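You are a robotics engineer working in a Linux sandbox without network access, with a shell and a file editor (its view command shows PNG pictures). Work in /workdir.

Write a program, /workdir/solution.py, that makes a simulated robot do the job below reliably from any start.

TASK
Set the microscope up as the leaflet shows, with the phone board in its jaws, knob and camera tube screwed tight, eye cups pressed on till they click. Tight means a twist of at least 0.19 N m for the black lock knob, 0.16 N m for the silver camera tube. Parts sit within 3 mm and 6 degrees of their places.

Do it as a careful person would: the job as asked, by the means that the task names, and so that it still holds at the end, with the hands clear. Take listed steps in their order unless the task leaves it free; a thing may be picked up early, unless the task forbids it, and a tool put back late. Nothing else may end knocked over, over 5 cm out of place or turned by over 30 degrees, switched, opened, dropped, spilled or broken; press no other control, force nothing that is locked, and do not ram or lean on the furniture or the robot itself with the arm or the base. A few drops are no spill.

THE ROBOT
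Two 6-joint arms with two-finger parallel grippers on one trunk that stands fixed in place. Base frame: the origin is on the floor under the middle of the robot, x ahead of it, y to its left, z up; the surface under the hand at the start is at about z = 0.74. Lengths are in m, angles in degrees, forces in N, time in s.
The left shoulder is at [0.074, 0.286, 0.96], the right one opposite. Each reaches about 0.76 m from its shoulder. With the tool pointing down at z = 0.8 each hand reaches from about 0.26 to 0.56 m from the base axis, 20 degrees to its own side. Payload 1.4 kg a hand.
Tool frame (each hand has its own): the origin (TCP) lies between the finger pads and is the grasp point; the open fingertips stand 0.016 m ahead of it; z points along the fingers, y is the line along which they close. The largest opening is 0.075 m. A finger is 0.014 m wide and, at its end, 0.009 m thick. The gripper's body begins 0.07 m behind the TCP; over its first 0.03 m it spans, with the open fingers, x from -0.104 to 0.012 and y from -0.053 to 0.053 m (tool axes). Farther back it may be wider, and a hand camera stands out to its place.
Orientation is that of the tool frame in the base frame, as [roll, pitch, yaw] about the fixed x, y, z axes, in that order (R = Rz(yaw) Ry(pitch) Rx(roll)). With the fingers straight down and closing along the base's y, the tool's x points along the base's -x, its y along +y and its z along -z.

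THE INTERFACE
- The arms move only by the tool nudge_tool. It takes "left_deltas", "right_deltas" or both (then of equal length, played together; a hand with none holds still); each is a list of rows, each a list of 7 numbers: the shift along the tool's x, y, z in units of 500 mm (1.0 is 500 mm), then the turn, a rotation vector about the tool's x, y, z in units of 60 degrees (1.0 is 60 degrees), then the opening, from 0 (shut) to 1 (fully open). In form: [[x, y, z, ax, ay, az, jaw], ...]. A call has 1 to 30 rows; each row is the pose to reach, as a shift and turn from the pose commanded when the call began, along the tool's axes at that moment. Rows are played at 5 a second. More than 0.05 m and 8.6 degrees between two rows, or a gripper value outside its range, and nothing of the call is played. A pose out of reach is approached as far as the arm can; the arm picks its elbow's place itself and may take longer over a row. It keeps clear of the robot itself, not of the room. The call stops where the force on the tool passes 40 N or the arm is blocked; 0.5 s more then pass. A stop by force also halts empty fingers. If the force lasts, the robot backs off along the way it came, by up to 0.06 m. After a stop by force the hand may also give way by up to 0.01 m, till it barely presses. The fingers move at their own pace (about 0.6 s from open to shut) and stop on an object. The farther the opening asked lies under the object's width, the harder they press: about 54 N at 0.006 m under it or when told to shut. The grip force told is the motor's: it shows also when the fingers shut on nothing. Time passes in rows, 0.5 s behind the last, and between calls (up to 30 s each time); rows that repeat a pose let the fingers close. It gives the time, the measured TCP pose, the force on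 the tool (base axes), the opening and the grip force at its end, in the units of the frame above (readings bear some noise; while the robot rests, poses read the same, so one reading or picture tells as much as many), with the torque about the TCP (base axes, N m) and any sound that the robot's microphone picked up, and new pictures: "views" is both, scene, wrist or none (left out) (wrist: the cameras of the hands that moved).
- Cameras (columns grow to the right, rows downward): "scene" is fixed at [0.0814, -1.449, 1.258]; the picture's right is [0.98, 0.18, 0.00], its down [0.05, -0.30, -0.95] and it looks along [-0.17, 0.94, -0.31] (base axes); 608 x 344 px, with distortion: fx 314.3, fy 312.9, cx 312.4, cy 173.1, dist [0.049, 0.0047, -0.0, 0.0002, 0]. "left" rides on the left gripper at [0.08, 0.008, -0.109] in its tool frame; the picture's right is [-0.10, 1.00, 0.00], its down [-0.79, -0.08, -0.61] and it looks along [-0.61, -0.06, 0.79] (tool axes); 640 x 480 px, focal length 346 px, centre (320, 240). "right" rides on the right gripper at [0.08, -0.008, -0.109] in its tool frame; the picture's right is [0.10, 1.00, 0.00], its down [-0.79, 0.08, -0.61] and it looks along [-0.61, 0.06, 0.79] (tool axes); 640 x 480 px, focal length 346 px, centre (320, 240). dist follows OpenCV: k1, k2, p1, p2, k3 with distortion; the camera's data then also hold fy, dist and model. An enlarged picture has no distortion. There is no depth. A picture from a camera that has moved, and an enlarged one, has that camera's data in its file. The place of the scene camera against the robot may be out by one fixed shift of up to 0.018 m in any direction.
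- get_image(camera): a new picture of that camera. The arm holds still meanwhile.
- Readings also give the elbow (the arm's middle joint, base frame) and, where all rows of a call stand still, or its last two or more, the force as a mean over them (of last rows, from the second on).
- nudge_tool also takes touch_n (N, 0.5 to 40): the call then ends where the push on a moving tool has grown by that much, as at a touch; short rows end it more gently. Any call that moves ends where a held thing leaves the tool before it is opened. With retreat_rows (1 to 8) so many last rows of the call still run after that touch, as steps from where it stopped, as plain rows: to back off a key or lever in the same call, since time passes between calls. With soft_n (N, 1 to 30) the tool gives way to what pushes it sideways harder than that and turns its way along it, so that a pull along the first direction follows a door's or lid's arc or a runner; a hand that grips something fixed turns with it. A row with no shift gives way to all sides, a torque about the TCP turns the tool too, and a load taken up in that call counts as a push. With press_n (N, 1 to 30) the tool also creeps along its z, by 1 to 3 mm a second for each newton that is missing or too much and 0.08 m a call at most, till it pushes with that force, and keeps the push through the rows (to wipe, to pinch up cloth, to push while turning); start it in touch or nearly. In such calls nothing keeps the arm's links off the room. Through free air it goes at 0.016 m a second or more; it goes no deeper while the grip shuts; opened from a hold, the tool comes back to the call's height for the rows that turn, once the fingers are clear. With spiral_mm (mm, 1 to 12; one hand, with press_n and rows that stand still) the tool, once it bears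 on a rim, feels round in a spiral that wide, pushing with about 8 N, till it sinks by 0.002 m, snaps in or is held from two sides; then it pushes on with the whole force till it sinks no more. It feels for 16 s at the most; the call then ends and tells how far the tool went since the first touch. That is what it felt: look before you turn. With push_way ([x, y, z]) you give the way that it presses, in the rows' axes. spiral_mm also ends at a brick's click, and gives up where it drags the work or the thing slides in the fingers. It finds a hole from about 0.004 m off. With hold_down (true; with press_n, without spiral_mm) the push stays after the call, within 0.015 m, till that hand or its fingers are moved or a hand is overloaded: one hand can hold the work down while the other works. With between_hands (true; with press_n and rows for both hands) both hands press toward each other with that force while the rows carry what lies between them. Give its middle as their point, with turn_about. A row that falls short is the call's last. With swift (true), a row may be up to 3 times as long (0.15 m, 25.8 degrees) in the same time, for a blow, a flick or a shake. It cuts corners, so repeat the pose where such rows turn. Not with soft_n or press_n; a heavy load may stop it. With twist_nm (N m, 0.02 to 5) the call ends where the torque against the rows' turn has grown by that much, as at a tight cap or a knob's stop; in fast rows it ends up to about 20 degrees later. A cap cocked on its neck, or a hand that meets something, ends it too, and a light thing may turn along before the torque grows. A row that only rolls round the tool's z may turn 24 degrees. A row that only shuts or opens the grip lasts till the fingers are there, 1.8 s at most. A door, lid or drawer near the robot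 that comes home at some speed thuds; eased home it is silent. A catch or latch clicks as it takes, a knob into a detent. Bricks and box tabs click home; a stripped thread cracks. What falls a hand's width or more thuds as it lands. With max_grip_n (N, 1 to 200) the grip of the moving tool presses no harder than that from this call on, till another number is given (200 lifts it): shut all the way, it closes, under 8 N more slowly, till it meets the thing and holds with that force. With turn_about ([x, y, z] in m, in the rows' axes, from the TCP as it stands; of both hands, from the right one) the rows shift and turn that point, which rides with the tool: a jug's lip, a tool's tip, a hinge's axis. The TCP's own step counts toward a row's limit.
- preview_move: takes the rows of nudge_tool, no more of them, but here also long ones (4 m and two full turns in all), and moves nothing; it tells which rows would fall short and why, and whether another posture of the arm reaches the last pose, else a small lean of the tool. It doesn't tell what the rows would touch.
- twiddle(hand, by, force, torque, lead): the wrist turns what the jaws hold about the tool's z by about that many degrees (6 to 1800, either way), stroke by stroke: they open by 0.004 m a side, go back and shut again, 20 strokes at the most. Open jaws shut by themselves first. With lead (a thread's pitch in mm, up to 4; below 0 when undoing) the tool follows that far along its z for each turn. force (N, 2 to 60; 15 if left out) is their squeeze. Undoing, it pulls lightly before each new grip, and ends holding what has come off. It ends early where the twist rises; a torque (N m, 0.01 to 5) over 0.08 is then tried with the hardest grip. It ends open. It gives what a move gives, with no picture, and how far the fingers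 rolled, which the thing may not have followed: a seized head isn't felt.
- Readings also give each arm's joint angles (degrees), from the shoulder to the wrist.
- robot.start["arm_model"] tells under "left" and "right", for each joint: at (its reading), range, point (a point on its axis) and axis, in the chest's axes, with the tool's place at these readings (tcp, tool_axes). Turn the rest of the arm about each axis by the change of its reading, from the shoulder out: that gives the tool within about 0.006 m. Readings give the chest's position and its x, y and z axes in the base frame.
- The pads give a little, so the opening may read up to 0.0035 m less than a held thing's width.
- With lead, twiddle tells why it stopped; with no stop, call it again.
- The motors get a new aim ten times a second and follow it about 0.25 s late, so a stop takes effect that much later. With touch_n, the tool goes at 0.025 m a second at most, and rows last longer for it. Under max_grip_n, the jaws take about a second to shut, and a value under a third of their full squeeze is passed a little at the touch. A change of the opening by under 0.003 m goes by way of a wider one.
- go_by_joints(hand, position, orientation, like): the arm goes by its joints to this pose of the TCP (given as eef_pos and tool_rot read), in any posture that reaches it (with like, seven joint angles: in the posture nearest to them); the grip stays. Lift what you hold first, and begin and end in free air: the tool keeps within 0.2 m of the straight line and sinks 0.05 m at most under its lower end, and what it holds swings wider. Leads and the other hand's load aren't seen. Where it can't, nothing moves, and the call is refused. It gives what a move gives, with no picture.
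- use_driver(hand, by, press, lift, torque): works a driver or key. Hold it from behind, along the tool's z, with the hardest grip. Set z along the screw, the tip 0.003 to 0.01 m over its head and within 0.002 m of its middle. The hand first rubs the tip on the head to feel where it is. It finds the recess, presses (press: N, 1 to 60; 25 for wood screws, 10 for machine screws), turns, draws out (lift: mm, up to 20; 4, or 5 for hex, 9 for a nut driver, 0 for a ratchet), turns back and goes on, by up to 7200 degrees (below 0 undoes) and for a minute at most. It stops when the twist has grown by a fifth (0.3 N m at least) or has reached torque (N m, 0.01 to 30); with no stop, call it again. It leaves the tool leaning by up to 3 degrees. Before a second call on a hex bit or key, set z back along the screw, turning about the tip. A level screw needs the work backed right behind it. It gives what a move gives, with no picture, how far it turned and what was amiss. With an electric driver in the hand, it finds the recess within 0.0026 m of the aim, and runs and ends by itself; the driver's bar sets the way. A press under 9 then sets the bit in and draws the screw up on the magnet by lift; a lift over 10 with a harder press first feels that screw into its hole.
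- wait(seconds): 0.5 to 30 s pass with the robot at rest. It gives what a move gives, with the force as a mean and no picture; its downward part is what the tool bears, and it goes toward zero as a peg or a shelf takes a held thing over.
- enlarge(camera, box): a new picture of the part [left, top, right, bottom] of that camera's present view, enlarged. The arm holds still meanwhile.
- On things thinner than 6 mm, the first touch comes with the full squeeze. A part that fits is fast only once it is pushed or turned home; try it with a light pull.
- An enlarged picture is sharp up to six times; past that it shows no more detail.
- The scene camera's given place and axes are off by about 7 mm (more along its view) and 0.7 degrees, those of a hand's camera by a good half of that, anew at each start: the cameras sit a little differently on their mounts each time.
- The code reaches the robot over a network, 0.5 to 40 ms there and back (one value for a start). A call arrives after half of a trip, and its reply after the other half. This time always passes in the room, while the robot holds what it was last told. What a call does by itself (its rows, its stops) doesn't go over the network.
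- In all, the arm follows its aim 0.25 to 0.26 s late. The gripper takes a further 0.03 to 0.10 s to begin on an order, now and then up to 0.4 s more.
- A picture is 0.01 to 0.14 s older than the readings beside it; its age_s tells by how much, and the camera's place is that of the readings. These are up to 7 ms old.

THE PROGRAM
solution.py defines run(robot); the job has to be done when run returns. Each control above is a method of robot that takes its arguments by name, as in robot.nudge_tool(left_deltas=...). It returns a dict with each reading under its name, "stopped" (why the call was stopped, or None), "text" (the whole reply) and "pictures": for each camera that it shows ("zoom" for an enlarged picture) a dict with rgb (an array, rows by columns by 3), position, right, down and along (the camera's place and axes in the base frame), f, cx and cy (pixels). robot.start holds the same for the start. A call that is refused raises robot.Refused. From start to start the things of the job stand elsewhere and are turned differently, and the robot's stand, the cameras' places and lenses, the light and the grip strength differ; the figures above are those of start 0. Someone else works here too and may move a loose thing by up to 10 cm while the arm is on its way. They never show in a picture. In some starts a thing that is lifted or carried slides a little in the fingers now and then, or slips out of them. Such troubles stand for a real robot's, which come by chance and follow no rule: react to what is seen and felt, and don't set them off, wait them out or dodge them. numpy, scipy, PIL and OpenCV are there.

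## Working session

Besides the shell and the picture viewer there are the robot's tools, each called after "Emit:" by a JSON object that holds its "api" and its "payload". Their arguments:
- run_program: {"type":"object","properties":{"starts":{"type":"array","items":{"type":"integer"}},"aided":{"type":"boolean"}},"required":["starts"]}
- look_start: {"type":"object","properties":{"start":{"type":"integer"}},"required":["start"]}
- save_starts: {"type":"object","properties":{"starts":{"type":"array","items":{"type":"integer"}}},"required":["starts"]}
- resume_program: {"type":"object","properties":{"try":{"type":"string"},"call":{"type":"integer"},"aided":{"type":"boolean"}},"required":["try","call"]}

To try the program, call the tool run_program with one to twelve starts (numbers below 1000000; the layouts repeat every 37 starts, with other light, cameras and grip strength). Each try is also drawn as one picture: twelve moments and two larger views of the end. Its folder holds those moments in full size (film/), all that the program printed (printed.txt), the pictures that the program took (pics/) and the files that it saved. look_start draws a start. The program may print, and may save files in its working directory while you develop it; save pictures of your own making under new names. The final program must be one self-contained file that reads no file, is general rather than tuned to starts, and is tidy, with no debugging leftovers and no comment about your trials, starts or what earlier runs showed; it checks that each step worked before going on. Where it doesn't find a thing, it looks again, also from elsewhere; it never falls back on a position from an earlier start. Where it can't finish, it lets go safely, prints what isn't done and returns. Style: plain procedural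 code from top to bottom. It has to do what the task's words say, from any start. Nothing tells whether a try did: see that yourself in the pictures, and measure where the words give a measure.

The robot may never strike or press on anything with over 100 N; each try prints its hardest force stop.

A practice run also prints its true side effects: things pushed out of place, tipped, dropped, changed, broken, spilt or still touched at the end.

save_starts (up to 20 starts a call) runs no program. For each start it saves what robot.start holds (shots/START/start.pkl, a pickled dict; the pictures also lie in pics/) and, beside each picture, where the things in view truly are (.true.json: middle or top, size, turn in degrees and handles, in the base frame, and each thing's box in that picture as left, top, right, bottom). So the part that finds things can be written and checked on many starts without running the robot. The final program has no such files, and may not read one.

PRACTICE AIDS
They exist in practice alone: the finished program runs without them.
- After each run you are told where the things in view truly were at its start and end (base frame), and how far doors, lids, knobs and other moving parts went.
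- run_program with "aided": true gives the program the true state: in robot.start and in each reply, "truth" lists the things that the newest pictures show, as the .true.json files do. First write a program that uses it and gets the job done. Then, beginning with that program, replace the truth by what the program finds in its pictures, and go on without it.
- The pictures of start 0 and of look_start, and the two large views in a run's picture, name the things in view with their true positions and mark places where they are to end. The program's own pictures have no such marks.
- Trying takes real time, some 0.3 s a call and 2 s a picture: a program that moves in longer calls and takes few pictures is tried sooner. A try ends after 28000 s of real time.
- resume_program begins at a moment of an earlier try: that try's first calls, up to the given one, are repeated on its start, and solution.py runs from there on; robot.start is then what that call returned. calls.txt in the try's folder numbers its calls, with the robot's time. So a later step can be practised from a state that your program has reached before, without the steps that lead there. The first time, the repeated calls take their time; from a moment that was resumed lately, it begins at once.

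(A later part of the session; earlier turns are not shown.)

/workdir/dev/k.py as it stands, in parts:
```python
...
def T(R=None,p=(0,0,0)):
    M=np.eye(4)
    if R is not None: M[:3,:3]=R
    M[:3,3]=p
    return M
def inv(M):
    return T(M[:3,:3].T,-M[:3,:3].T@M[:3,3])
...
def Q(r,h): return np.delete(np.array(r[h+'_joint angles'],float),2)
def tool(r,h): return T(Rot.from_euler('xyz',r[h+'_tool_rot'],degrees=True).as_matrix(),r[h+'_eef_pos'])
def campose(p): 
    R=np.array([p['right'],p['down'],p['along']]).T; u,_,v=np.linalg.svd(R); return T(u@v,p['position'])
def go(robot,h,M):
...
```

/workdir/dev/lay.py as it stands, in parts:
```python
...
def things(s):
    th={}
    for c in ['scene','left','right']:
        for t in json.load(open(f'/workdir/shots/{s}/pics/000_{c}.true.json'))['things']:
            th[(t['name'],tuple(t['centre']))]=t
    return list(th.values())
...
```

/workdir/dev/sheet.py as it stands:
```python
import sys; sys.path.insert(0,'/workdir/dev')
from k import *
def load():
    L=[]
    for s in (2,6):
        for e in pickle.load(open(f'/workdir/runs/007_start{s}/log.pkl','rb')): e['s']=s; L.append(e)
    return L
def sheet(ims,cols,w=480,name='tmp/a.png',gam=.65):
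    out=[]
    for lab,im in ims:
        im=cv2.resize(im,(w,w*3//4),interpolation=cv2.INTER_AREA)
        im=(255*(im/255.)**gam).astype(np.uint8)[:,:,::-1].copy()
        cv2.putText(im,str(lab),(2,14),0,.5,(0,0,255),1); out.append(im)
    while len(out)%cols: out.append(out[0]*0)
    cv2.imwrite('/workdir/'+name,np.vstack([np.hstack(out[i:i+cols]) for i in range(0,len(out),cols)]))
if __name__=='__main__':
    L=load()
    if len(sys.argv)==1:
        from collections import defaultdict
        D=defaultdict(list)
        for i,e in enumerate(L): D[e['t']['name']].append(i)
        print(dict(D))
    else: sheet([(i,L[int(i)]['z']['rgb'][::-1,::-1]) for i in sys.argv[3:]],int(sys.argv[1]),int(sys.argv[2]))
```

View /workdir/tmp/a.png

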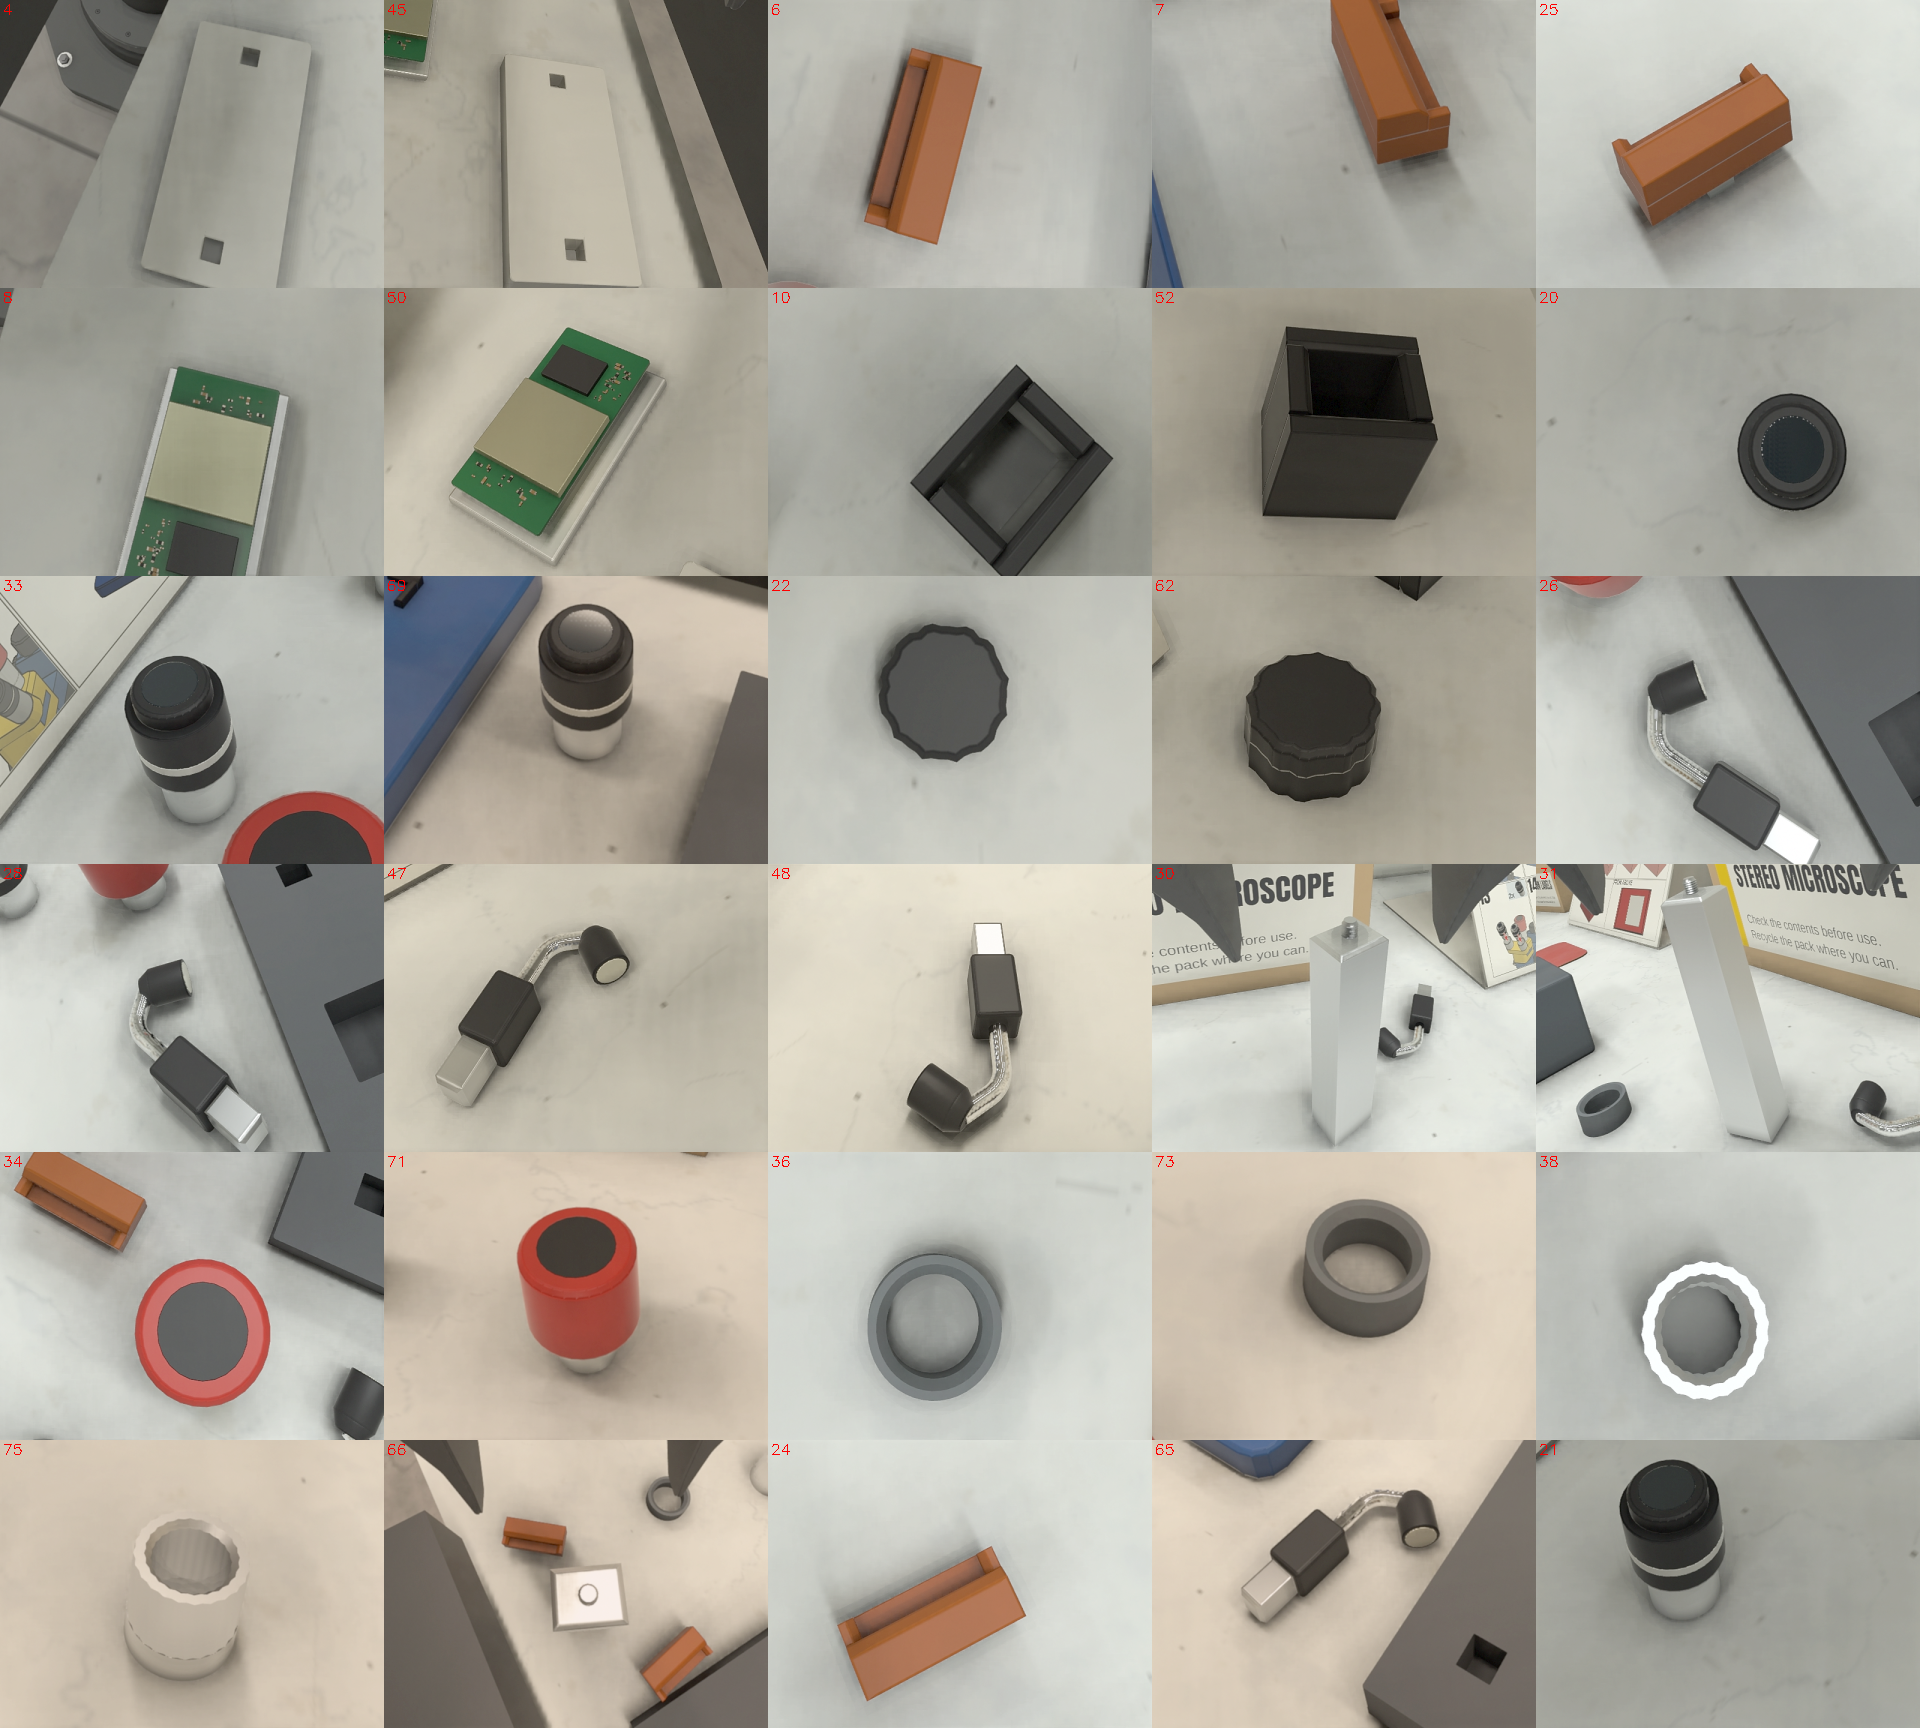

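```bash
cd /workdir
mkdir -p src && cat > src/10_math.py <<'EOF'
import cv2
import numpy as np
from scipy.spatial.transform import Rotation

# ----------------------------------------------------------------------------------------------
# Poses (4 x 4 matrices, metres) and the arms' kinematics (degrees)
# ----------------------------------------------------------------------------------------------

MM = 0.001
UP = np.array([0.0, 0.0, 1.0])
HANDS = ("left", "right")
SIDE = {"left": 1, "right": -1}
JOINT_LOW = np.array([-148.0, -88.0, 2.0, -88.0, 2.0, -118.0])
JOINT_HIGH = np.array([173.0, 118.0, 175.0, 88.0, 178.0, 118.0])
UPPER_ARM, FOREARM, WRIST_LINK = 0.264, np.array([0.245, 0.0, 0.06]), 0.074
WRIST_TO_TCP = np.array([0.1663, 0.0, -0.044])


def norm(v):
    return np.linalg.norm(v, axis=-1)


def unit(v):
    v = np.asarray(v, float)
    return v / np.maximum(norm(v), 1e-12)[..., None]


def pose(rotation=None, place=(0, 0, 0)):
    m = np.eye(4)
    if rotation is not None:
        m[:3, :3] = rotation
    m[:3, 3] = place
    return m


def shift(x=0.0, y=0.0, z=0.0):
    return pose(None, (x, y, z))


def mm(x=0.0, y=0.0, z=0.0):
    return shift(x * MM, y * MM, z * MM)


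def turn(axis, degrees):
    axis = np.eye(3)["xyz".index(axis)] if isinstance(axis, str) else unit(axis)
    return pose(cv2.Rodrigues(axis * np.radians(degrees))[0])


def inverse(m):
    return pose(m[:3, :3].T, -m[:3, :3].T @ m[:3, 3])


def apply(m, points):
    return np.asarray(points, float) @ m[:3, :3].T + m[:3, 3]


def from_twist(twist):
    return pose(cv2.Rodrigues(np.array(twist[3:], float))[0], twist[:3])


def to_twist(m):
    return np.r_[m[:3, 3], Rotation.from_matrix(m[:3, :3]).as_rotvec()]


def angle_of(m):
    return np.degrees(np.arccos(np.clip((np.trace(m[:3, :3]) - 1) / 2, -1, 1)))


def angle_between(a, b):
    return np.degrees(np.arccos(np.clip(unit(a) @ unit(b), -1, 1)))


def heading(m):
    return np.degrees(np.arctan2(m[1, 0], m[0, 0]))


def link_frames(hand, q):
    """The frames of the six links and of the tool."""
    s = SIDE[hand]
    steps = (shift(0.06, 0.3 * s, 0.96) @ turn("z", -s * q[0]),
             shift(0.02) @ turn("y", q[1]),
             shift(z=UPPER_ARM) @ turn("y", q[2] - 90),
             shift(*FOREARM) @ turn("y", q[3]),
             shift(WRIST_LINK) @ turn("z", s * (q[4] - 90)),
             turn("x", -s * q[5]),
             shift(*WRIST_TO_TCP) @ turn("y", 90))
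    frames = [steps[0]]
    for step in steps[1:]:
        frames.append(frames[-1] @ step)
    return frames


def forward(hand, q):
    return link_frames(hand, q)[-1]


def joints_for(hand, tools):
    """Joint angles for one or many tool poses, and how many degrees they keep from the arm's limits."""
    s = SIDE[hand]
    rot = tools[..., :3, :3]
    wrist = tools[..., :3, 3] + rot @ [WRIST_TO_TCP[2], 0, -WRIST_TO_TCP[0]] - [0.06, 0.3 * s, 0.96]
    swing = np.arctan2(wrist[..., 1], wrist[..., 0])
    cos, sin = np.cos(swing)[..., None], np.sin(swing)[..., None]
    out = cos * rot[..., 0, :] + sin * rot[..., 1, :]
    across = cos * rot[..., 1, :] - sin * rot[..., 0, :]
    yaw = np.arcsin(np.clip(across[..., 2], -1, 1))
    pitch = (np.arctan2(-rot[..., 2, 2], out[..., 2]) + np.pi / 2) % (2 * np.pi) - np.pi / 2
    roll = np.arctan2(across[..., 0], across[..., 1])
    r = np.hypot(wrist[..., 0], wrist[..., 1]) - 0.02 - WRIST_LINK * np.cos(pitch)
    h = wrist[..., 2] + WRIST_LINK * np.sin(pitch)
    d, a, b = np.maximum(np.hypot(r, h), 1e-3), UPPER_ARM, norm(FOREARM)
    bend = np.arccos(np.clip((d * d - a * a - b * b) / (2 * a * b), -1, 1))
    shoulder = np.arctan2(r, h) - np.arccos(np.clip((a * a + d * d - b * b) / (2 * a * d), -1, 1))
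    elbow = bend + np.arctan2(FOREARM[2], FOREARM[0])
    q = np.degrees(np.stack([-s * swing, shoulder, elbow, pitch - shoulder - elbow + np.pi / 2,
                             np.pi / 2 + s * yaw, -s * roll], -1))
    slack = np.minimum(q - JOINT_LOW, JOINT_HIGH - q).min(-1)
    slack = np.minimum(slack, np.degrees(bend) - 12 - 300 * np.maximum(d - a - b, 0))
    return q, np.minimum(slack, 70 - np.abs(np.degrees(yaw)))
EOF
cat > src/20_mesh.py <<'EOF'


# ----------------------------------------------------------------------------------------------
# Shapes: every thing is a few lofts of quadrilaterals, given in millimetres
# ----------------------------------------------------------------------------------------------

COLOURS = {
    "table": (200, 200, 196), "white": (195, 195, 188), "silver": (175, 175, 175), "steel": (105, 105, 105),
    "black": (28, 28, 28), "rubber": (62, 64, 66), "foam": (62, 62, 66), "hand": (42, 42, 42),
    "hole": (95, 95, 90), "blue": (35, 65, 125), "yellow": (205, 160, 15), "red": (175, 35, 25),
    "brown": (140, 62, 22), "green": (20, 90, 42), "beige": (155, 148, 112),
}
PAINT = {name: index for index, name in enumerate(COLOURS)}
PALETTE = np.array(list(COLOURS.values()), float)


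def loft(rings, paints, at=None, solid=None):
    """A skin through rings of points. The rings run anticlockwise and follow the outline upward outside."""
    rings = np.array(rings, float) * MM
    at = np.eye(4) if at is None else at
    paints = [paints] * (len(rings) - 1) if isinstance(paints, str) else paints
    return {"rings": apply(at, rings), "paints": [PAINT[p] for p in paints], "solid": solid and (at, *solid)}


def lathe(outline, paints, at=None, sides=28):
    """A round piece from its outline of (radius, height)."""
    a = np.arange(sides) * 2 * np.pi / sides
    rings = [np.c_[r * np.cos(a), r * np.sin(a), np.full(sides, z)] for r, z in outline]
    r, z = np.array(outline, float).T * MM
    return loft(rings, paints, at, ("round", np.array([r.max(), r.max()]), z.min(), z.max()))


def prism(outline, paints, at=None, corner=0.0, steps=4):
    """A square-cut piece from its outline of (half width, half depth, height), with rounded corners if asked."""
    widest = max(o[0] for o in outline)
    rings = []
    for hx, hy, z in outline:
        r = max(corner - (widest - hx), 0.0)
        ring = []
        for k, (sx, sy) in enumerate(((1, 1), (-1, 1), (-1, -1), (1, -1))):
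            for a in np.radians(90 * k + np.linspace(0, 90, steps + 1 if corner else 1)):
                ring.append((sx * (hx - r) + r * np.cos(a), sy * (hy - r) + r * np.sin(a), z))
        rings.append(ring)
    hx, hy, z = np.array(outline, float).T * MM
    return loft(rings, paints, at, ("square", np.array([hx.max(), hy.max()]), z.min(), z.max()))


def block(hx, hy, low, high, paint, at=None, bevel=0.0, corner=0.0, steps=4):
    side = [(hx, hy, low), (hx, hy, high)]
    if bevel:
        side = [(hx - bevel, hy - bevel, low), (hx, hy, low + bevel), (hx, hy, high - bevel),
                (hx - bevel, hy - bevel, high)]
    return prism([(0, 0, low)] + side + [(0, 0, high)], paint, at, corner, steps)


def drum(r, low, high, paint, at=None, bevel=0.0, sides=28):
    side = [(r - bevel, low), (r, low + bevel), (r, high - bevel), (r - bevel, high)] if bevel else [(r, low), (r, high)]
    return lathe([(0, low)] + side + [(0, high)], paint, at, sides)


def collar(hx, hy, wall, low, high, lead, deep, paint, at=None):
    """A square socket whose mouth widens by lead over the last deep millimetres."""
    ix, iy = hx - wall, hy - wall
    return prism([(ix, iy, low), (hx, hy, low), (hx, hy, high), (ix + lead, iy + lead, high),
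                  (ix, iy, high - deep), (ix, iy, low)], paint, at)


def patch(hx, hy, z, paint, at=None, sides=0):
    """A flat mark, or the mouth of a hole, on a face."""
    flat = lathe([(hx, z + 0.02), (0, z + 0.02)], paint, at, sides) if sides else \
        prism([(hx, hy, z + 0.02), (0, 0, z + 0.02)], paint, at)
    return dict(flat, solid=None)


def build(pieces):
    """Faces, edges, surface points and plain solids of a thing."""
    points, faces, paints, edges, sides = [], [], [], [], []
    for piece in pieces:
        count, n = piece["rings"].shape[:2]
        first_point, first_face = sum(map(len, points)), sum(map(len, faces))
        points.append(piece["rings"].reshape(-1, 3))
        here = first_point + np.arange(count * n).reshape(count, n)
        ahead = np.roll(here, -1, 1)
        band = first_face + np.arange((count - 1) * n).reshape(count - 1, n)
        faces.append(np.stack([here[:-1], ahead[:-1], ahead[1:], here[1:]], -1).reshape(-1, 4))
        paints.append(np.repeat(piece["paints"], n))
        closed = np.allclose(piece["rings"][0], piece["rings"][-1])
        none = np.full((1, n), -1)
        below, above = np.vstack([band[-1:] if closed else none, band]), np.vstack([band, none])
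        last = count - closed
        edges += [np.stack([here, ahead], -1)[:last].reshape(-1, 2), np.stack([here[:-1], here[1:]], -1).reshape(-1, 2)]
        sides += [np.stack([below, above], -1)[:last].reshape(-1, 2), np.stack([np.roll(band, 1, 1), band], -1).reshape(-1, 2)]
    points, faces, paints, edges, sides = map(np.concatenate, (points, faces, paints, edges, sides))
    corners = points[faces]
    normals = np.cross(corners[:, 2] - corners[:, 0], corners[:, 3] - corners[:, 1])
    areas, normals = norm(normals) / 2, unit(normals)
    rim = sides.min(1) < 0
    sides[rim] = sides[rim].max(1)[:, None]
    bend = (normals[sides[:, 0]] * normals[sides[:, 1]]).sum(1)
    sharp = rim | (bend < np.cos(np.radians(25))) | (paints[sides[:, 0]] != paints[sides[:, 1]])
    keep = (norm(points[edges[:, 0]] - points[edges[:, 1]]) > 1e-6) & (sharp | (bend < 0.9999))
    low, high = points.min(0), points.max(0)
    rng = np.random.default_rng(0)
    picked = rng.choice(len(faces), 400, p=areas / areas.sum())
    s, t = rng.random((2, 400, 1))
    c = corners[picked]
    skin = (c[:, 0] * (1 - s) + c[:, 1] * s) * (1 - t) + (c[:, 3] * (1 - s) + c[:, 2] * s) * t
    return {"points": points, "faces": faces, "normals": normals, "paints": paints, "edges": edges[keep],
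            "sides": sides[keep], "sharp": sharp[keep], "middle": (low + high) / 2, "radius": norm(high - low) / 2,
            "skin": skin, "skin_faces": picked, "solids": [p["solid"] for p in pieces if p["solid"]]}
EOF
cat > src/40_fit.py <<'EOF'


# ----------------------------------------------------------------------------------------------
# Seeing: the shapes' edges are laid over a picture and pulled onto the edges found there
# ----------------------------------------------------------------------------------------------

def make_view(picture, camera):
    """A picture with its camera's pose. Colours are kept as brightness and two colour differences."""
    rgb = picture["rgb"].astype(np.float32)
    return {"rgb": picture["rgb"], "tones": cv2.GaussianBlur(tones_of(rgb), (0, 0), 0.7), "camera": camera,
            "f": float(picture["f"]), "centre": np.array([picture["cx"], picture["cy"]], float) - 0.5,
            "size": np.array(rgb.shape[1::-1])}


def tones_of(rgb):
    mix = np.array([[0.333, 0.6, -0.35], [0.334, -0.6, -0.35], [0.333, 0.0, 0.7]], np.float32)
    return (np.sqrt(rgb + 6) * 20).astype(np.float32) @ mix


def project(view, local):
    return local[..., :2] / np.maximum(local[..., 2:], 1e-3) * view["f"] + view["centre"]


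def rays_of(view, pixels):
    return np.concatenate([(pixels - view["centre"]) / view["f"], np.ones(pixels.shape[:-1] + (1,))], -1)


def in_frame(view, pixels, border=3):
    return ((pixels >= border) & (pixels <= view["size"] - 1 - border)).all(-1)


def sample(image, pixels):
    flat = pixels.reshape(len(pixels), -1, 2).astype(np.float32)
    values = cv2.remap(image, flat, None, cv2.INTER_LINEAR, borderMode=cv2.BORDER_REPLICATE)
    return values.reshape(pixels.shape[:-1] + image.shape[2:])


def cast(scene, rays):
    """Depth, paint, normal and owner of what each ray meets first; scene lists (shape, pose in the camera)."""
    depth, paint = np.full(len(rays), np.inf), np.full(len(rays), PAINT["table"])
    normal, owner = np.zeros((len(rays), 3)), np.full(len(rays), -1)
    ways = unit(rays)
    for index, (shape, at) in enumerate(scene):
        middle = apply(at, shape["middle"])
        near = np.flatnonzero(middle @ middle - np.maximum(ways @ middle, 0) ** 2 < shape["radius"] ** 2)
        if not len(near):
            continue
        corners, normals = apply(at, shape["points"])[shape["faces"]], shape["normals"] @ at[:3, :3].T
        offsets = (normals * corners[:, 0]).sum(1)
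        front = np.flatnonzero(offsets < 0)
        walls = np.cross(corners[front], np.roll(corners[front], -1, 1)).astype(np.float32)
        some = rays[near].astype(np.float32)
        inside = some @ walls[:, 0].T <= 0
        for k in (1, 2, 3):
            inside &= some @ walls[:, k].T <= 0
        ray, face = np.nonzero(inside)
        ray, face = near[ray], front[face]
        hit = offsets[face] / np.minimum((rays[ray] * normals[face]).sum(1), -1e-9)
        np.minimum.at(depth, ray, hit)
        first = hit == depth[ray]
        ray, face = ray[first], face[first]
        paint[ray], normal[ray], owner[ray] = shape["paints"][face], normals[face], index
    return depth, paint, normal, owner


def outline(view, scene, index, most=350):
    """Points along the visible edges of one member of the scene, with the change of colour due across them."""
    shape, at = scene[index]
    points = apply(at, shape["points"])
    front = ((shape["normals"] @ at[:3, :3].T) * points[shape["faces"][:, 0]]).sum(1) < 0
    a, b = front[shape["sides"]].T
    ends = points[shape["edges"]]
    flat = project(view, ends)
    outside = ((flat < 0).all(1) | (flat > view["size"]).all(1)).any(1)
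    edges = np.flatnonzero(((a != b) | (a & shape["sharp"])) & (ends[..., 2] > 0.02).all(1) & ~outside)
    lengths = np.minimum(norm(flat[edges, 1] - flat[edges, 0]), 900)
    if lengths.sum() < 12:
        return None
    run = np.cumsum(lengths)
    marks = np.arange(0.7, run[-1], max(2.0, run[-1] / (2.5 * most)))
    which = np.searchsorted(run, marks)
    edges, part = edges[which], 1 - (run[which] - marks) / lengths[which]
    local = ends[edges, 0] + part[:, None] * (ends[edges, 1] - ends[edges, 0])
    pixels = project(view, local)
    across = unit(flat[edges, 1] - flat[edges, 0])[:, ::-1] * [1, -1]
    keep = in_frame(view, pixels)
    edges, part, local, pixels, across = (v[keep] for v in (edges, part, local, pixels, across))
    wide = 2 + 0.0015 * view["f"] / np.maximum(local[:, 2:], 0.05)
    probes = np.stack([pixels, pixels - 1.2 * across, pixels + 1.2 * across, pixels - wide * across, pixels + wide * across])
    depth, paint, normal, owner = (v.reshape(5, len(pixels), *v.shape[1:])
                                   for v in cast(scene, rays_of(view, probes).reshape(-1, 3)))
    clear = depth[0] > local[:, 2] - 0.0006
    seam = (paint[1] == paint[2]) & ((normal[1] * normal[2]).sum(1) > 0.93) & \
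        (np.abs(np.minimum(depth[1], 9) - np.minimum(depth[2], 9)) < 0.004)
    hidden = ((owner != index) & (depth < local[:, 2] - 0.002))[1:].any(0)
    if shape["paints"][0] != PAINT["hand"]:
        hidden |= (paint[1:] == PAINT["hand"]).any(0) & np.isin(paint[1:3], (PAINT["black"], PAINT["hand"])).all(0)
    keep = clear & ~seam & ~hidden & (owner[1:3] == index).any(0)
    if keep.sum() < 6:
        return None
    tones = tones_of(PALETTE)
    return {"points": apply(inverse(at), local[keep]), "pixels": pixels[keep], "across": across[keep],
            "change": (tones[paint[2]] - tones[paint[1]])[keep], "edges": edges[keep], "part": part[keep],
            "border": (owner[1] != owner[2])[keep]}


def edge_strength(slopes, change):
    """How well slopes of colour across an edge agree with the change that is due there."""
    due = norm(change)[:, None]
    along = (slopes * unit(change)[:, None]).sum(-1)
    size = norm(slopes)
    return np.where(due > 45, np.maximum(along, 0) * np.clip(along / (size + 1e-6), 0, 1), size)


def find_edges(view, line, reach):
    """For each outline point, the three best edges within reach across it: their offsets and their worth."""
    steps = np.arange(-reach - 2, reach + 3.0)
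    along = line["across"][:, ::-1] * [1, -1]
    spots = line["pixels"][:, None] + steps[:, None] * line["across"][:, None]
    profile = sum(sample(view["tones"], spots + k * along[:, None]) for k in (-1.5, 0, 1.5)) / 3
    strength = edge_strength((profile[:, 2:] - profile[:, :-2]) / 2, line["change"])
    before, peak, after = strength[:, :-2], strength[:, 1:-1], strength[:, 2:]
    offsets = steps[2:-2] + 0.5 * (after - before) / np.maximum(2 * peak - before - after, 1e-6)
    enough = np.maximum(0.06 * norm(line["change"]), 2.5)[:, None]
    worth = np.where((peak > before) & (peak >= after) & (peak > 0.9) & in_frame(view, spots[:, 2:-2], 1),
                     peak ** 2 / (peak ** 2 + enough ** 2), 0)
    best = np.argsort(-worth, 1)[:, :3]
    return np.clip(np.take_along_axis(offsets, best, 1), -99, 99), np.take_along_axis(worth, best, 1)


def edge_terms(view, line, at, found, scale):
    """Misses in pixels, their weights, and their slopes against a small motion of the thing in its own axes."""
    local = apply(at, line["points"])
    moved = ((project(view, local) - line["pixels"]) * line["across"]).sum(1)
    misses = found[0] - moved[:, None]
    weights = found[1] / (1 + (misses / scale) ** 2) ** 2
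    pick = weights.argmax(1)[:, None]
    miss, weight = np.take_along_axis(misses, pick, 1)[:, 0], np.take_along_axis(weights, pick, 1)[:, 0]
    pull = np.c_[line["across"], -(line["across"] * local[:, :2]).sum(1) / local[:, 2]] * view["f"] / local[:, 2:]
    own = pull @ at[:3, :3]
    return miss, weight, np.c_[own, np.cross(line["points"], own)], -np.c_[pull, np.cross(local, pull)]
EOF
cat > dev/lib.py <<'EOF'
import glob, pickle, sys, json, time
for _f in sorted(glob.glob('/workdir/src/[0-8]*.py')): exec(compile(open(_f).read(), _f, 'exec'))
np.set_printoptions(precision=4,suppress=True,linewidth=170)
def campose(p):
    R=np.array([p['right'],p['down'],p['along']]).T; u,_,v=np.linalg.svd(R); return pose(u@v,p['position'])
def tool_of(r,h): return pose(Rotation.from_euler('xyz',r[h+'_tool_rot'],degrees=True).as_matrix(),r[h+'_eef_pos'])
def draw(view,scene,idx=None,gam=.65,up=1,col=None):
    im=(255*(view['rgb']/255.)**gam).astype(np.uint8)[:,:,::-1].copy()
    if up!=1: im=cv2.resize(im,None,fx=up,fy=up,interpolation=cv2.INTER_CUBIC)
    for i in (range(len(scene)) if idx is None else idx):
        l=outline(view,scene,i,600)
        if l is None: continue
        for p in l['pixels']:
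            x,y=np.round((p+.5)*up-.5).astype(int); im[y,x]=col or (255,0,255)
            if up>1 or True: im[y,min(x+1,im.shape[1]-1)]=col or (255,0,255)
    return im
def tile(ims,cols,w=None,name='a',flip=True):
    out=[]
    for im in ims:
        lab=None
        if isinstance(im,tuple): lab,im=im
        if flip: im=im[::-1,::-1]
        im=cv2.resize(im,(w,w*3//4),interpolation=cv2.INTER_AREA) if w else im.copy()
        if lab is not None: cv2.putText(im,str(lab),(2,14),0,.5,(0,0,255),1)
        out.append(im)
    while len(out)%cols: out.append(out[0]*0)
    cv2.imwrite(f'/workdir/tmp/{name}.png',np.vstack([np.hstack(out[i:i+cols]) for i in range(0,len(out),cols)]))
def rectify(view,plane,xr,yr,res=4,grid=10):
    xs=np.arange(xr[0],xr[1],1/res); ys=np.arange(yr[1],yr[0],-1/res)
    P=np.stack(list(np.meshgrid(xs,ys))+[np.zeros((len(ys),len(xs)))],-1)*MM
    px=project(view,apply(inverse(view['camera'])@plane,P)).astype(np.float32)
    im=cv2.remap((255*(view['rgb']/255.)**.6).astype(np.uint8)[:,:,::-1].copy(),px,None,cv2.INTER_CUBIC)
    o=im.copy()
    for x in range(int(np.ceil(xr[0]/grid))*grid,xr[1],grid):
        u=int(round((x-xr[0])*res)); cv2.line(o,(u,0),(u,im.shape[0]),(255,255,255),1); cv2.putText(im,str(x),(u+1,10),0,.33,(0,0,255),1)
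    for y in range(int(np.ceil(yr[0]/grid))*grid,yr[1],grid):
        v=int(round((yr[1]-y)*res)); cv2.line(o,(0,v),(im.shape[1],v),(255,255,255),1); cv2.putText(im,str(y),(1,v-1),0,.33,(0,0,255),1)
    return cv2.addWeighted(im,.75,o,.25,0)
EOF
cat > dev/meas.py <<'EOF'
from lib import *
def closeups():
    L=[]
    for s in (2,6):
        for e in pickle.load(open(f'/workdir/runs/007_start{s}/log.pkl','rb')): e['s']=s; L.append(e)
    return L
def slide(view,shape,at,rng=90):
    """shift search: returns the pose after turning the camera"""
    l=outline(view,[(shape,at)],0,120)
    g=cv2.GaussianBlur(view['tones'],(0,0),2); gx=cv2.Sobel(g,-1,1,0)/8; gy=cv2.Sobel(g,-1,0,1)/8
    d=np.stack(np.meshgrid(np.arange(-rng,rng+1,3),np.arange(-rng,rng+1,3)),-1).reshape(-1,2)
    px=l['pixels'][:,None]+d
    s=edge_strength(sample(gx,px)*l['across'][:,None,:1]+sample(gy,px)*l['across'][:,None,1:],l['change'])
    b=d[(s/(s+3)).sum(0).argmax()]
    c=apply(at,shape['middle']); r=unit(rays_of(view,project(view,c)+b)); c=unit(c)
    return turn(np.cross(c,r)+1e-12,angle_between(c,r))@at
def fitgeo(make,P,free,views,ats,sched=((14,6),(8,3),(5,2),(3,1.2),(3,1)),sig=(.004,.03),ats0=None,psig=2.0,verbose=True):
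    """joint fit of params and a pose per view"""
    P=dict(P); P0=dict(P); ats=list(ats); ats0=ats0 or list(ats); n=len(free)
    for reach,scale in sched:
        sh=build(make(P)); dV=[(build(make({**P,k:P[k]+.01}))['points']-sh['points'])/.01 for k in free]
        lines=[outline(v,[(sh,a)],0,500) for v,a in zip(views,ats)]
        found=[l and find_edges(v,l,reach) for v,l in zip(views,lines)]
        Js=[l and np.array([d[sh['edges'][l['edges'],0]]*(1-l['part'][:,None])+d[sh['edges'][l['edges'],1]]*l['part'][:,None] for d in dV]).reshape(n,len(l['part']),3) for l in lines]
        for it in range(6):
            N=n+6*len(views); H=np.zeros((N,N)); g=np.zeros(N); st=[]
            H[:n,:n]+=np.eye(n)/psig**2; g[:n]+=np.array([P0[k]-P[k] for k in free])/psig**2
            for i,(v,l) in enumerate(zip(views,lines)):
                s=slice(n+6*i,n+6*i+6)
                W=np.diag(np.repeat([1/sig[0]**2,1/sig[1]**2],3)); H[s,s]+=W; g[s]+=W@to_twist(inverse(ats[i])@ats0[i])
                if l is None: st.append(0); continue
                m,w,J,_=edge_terms(v,l,ats[i],found[i],scale); st.append(round(float(w.mean()),2))
                J=np.c_[(Js[i]*J[None,:,:3]).sum(-1).T,J]; ix=np.r_[np.arange(n),n+6*i+np.arange(6)]
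                w=w/scale**2*.3
                H[np.ix_(ix,ix)]+=J.T@(J*w[:,None]); g[ix]+=J.T@(w*m)
            x=np.linalg.solve(H,g)
            for j,k in enumerate(free): P[k]+=x[j]
            for i,l in enumerate(lines):
                ats[i]=ats[i]@from_twist(x[n+6*i:n+6*i+6])
                if l is not None and n: l['points']=l['points']+np.tensordot(x[:n],Js[i],1)
    sd=np.sqrt(np.diag(np.linalg.inv(H)))
    if verbose: print(' '.join(f'{k}={P[k]:.2f}({sd[j]:.2f})' for j,k in enumerate(free)),'| fit',st[:14])
    return P,ats,st
def truth_pose(t,shape):
    R=turn('z',t['yaw'])
    return shift(*t['centre'])@R@shift(*-shape['middle'])
EOF
cat > dev/m1.py <<'EOF'
from meas import *
L=closeups()
mk=lambda P:[block(P['hx'],P['hy'],0,P['h'],'blue',bevel=1.5,corner=P['c']),collar(P['sx'],P['sy'],7.6,P['h'],66,2,4,'blue',mm(0,P['y']))]
P=dict(hx=95,hy=103.5,h=16,c=15,sx=23,sy=20,y=75)
sh=build(mk(P)); idx=[0,1,2,3,40,41,42,43]
views=[make_view(L[i]['p'],campose(L[i]['p'])) for i in idx]
ats=[slide(v,sh,inverse(v['camera'])@truth_pose(L[i]['t'],sh),40) for v,i in zip(views,idx)]
P,ats,_=fitgeo(mk,P,['hy','h','c','sx','sy','y'],views,ats,sig=(.01,.05),psig=5)
P,ats,_=fitgeo(mk,P,['hy','h','c','sx','sy','y'],views,ats,sig=(.01,.05),psig=5)
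z=make_view(L[0]['z'],inverse(ats[0])); z2=make_view(L[40]['z'],inverse(ats[4]))
cv2.imwrite('tmp/a.png',np.hstack([rectify(z,mm(z=P['h']),(-100,100),(-80,110),4),cv2.resize(draw(views[1],[(build(mk(P)),ats[1])])[::-1,::-1][140:,120:520],(894,760))]))
EOF
python3 dev/m1.py
```

```text
hy=103.08(0.14) h=19.47(0.20) c=14.72(0.35) sx=23.02(0.07) sy=19.97(0.06) y=71.26(0.16) | fit [0.57, 0.53, 0.64, 0.49, 0.6, 0.62, 0.69, 0.44]
hy=103.48(0.13) h=19.45(0.18) c=14.96(0.33) sx=23.01(0.07) sy=19.98(0.06) y=71.62(0.14) | fit [0.58, 0.58, 0.64, 0.65, 0.59, 0.62, 0.69, 0.45]
```

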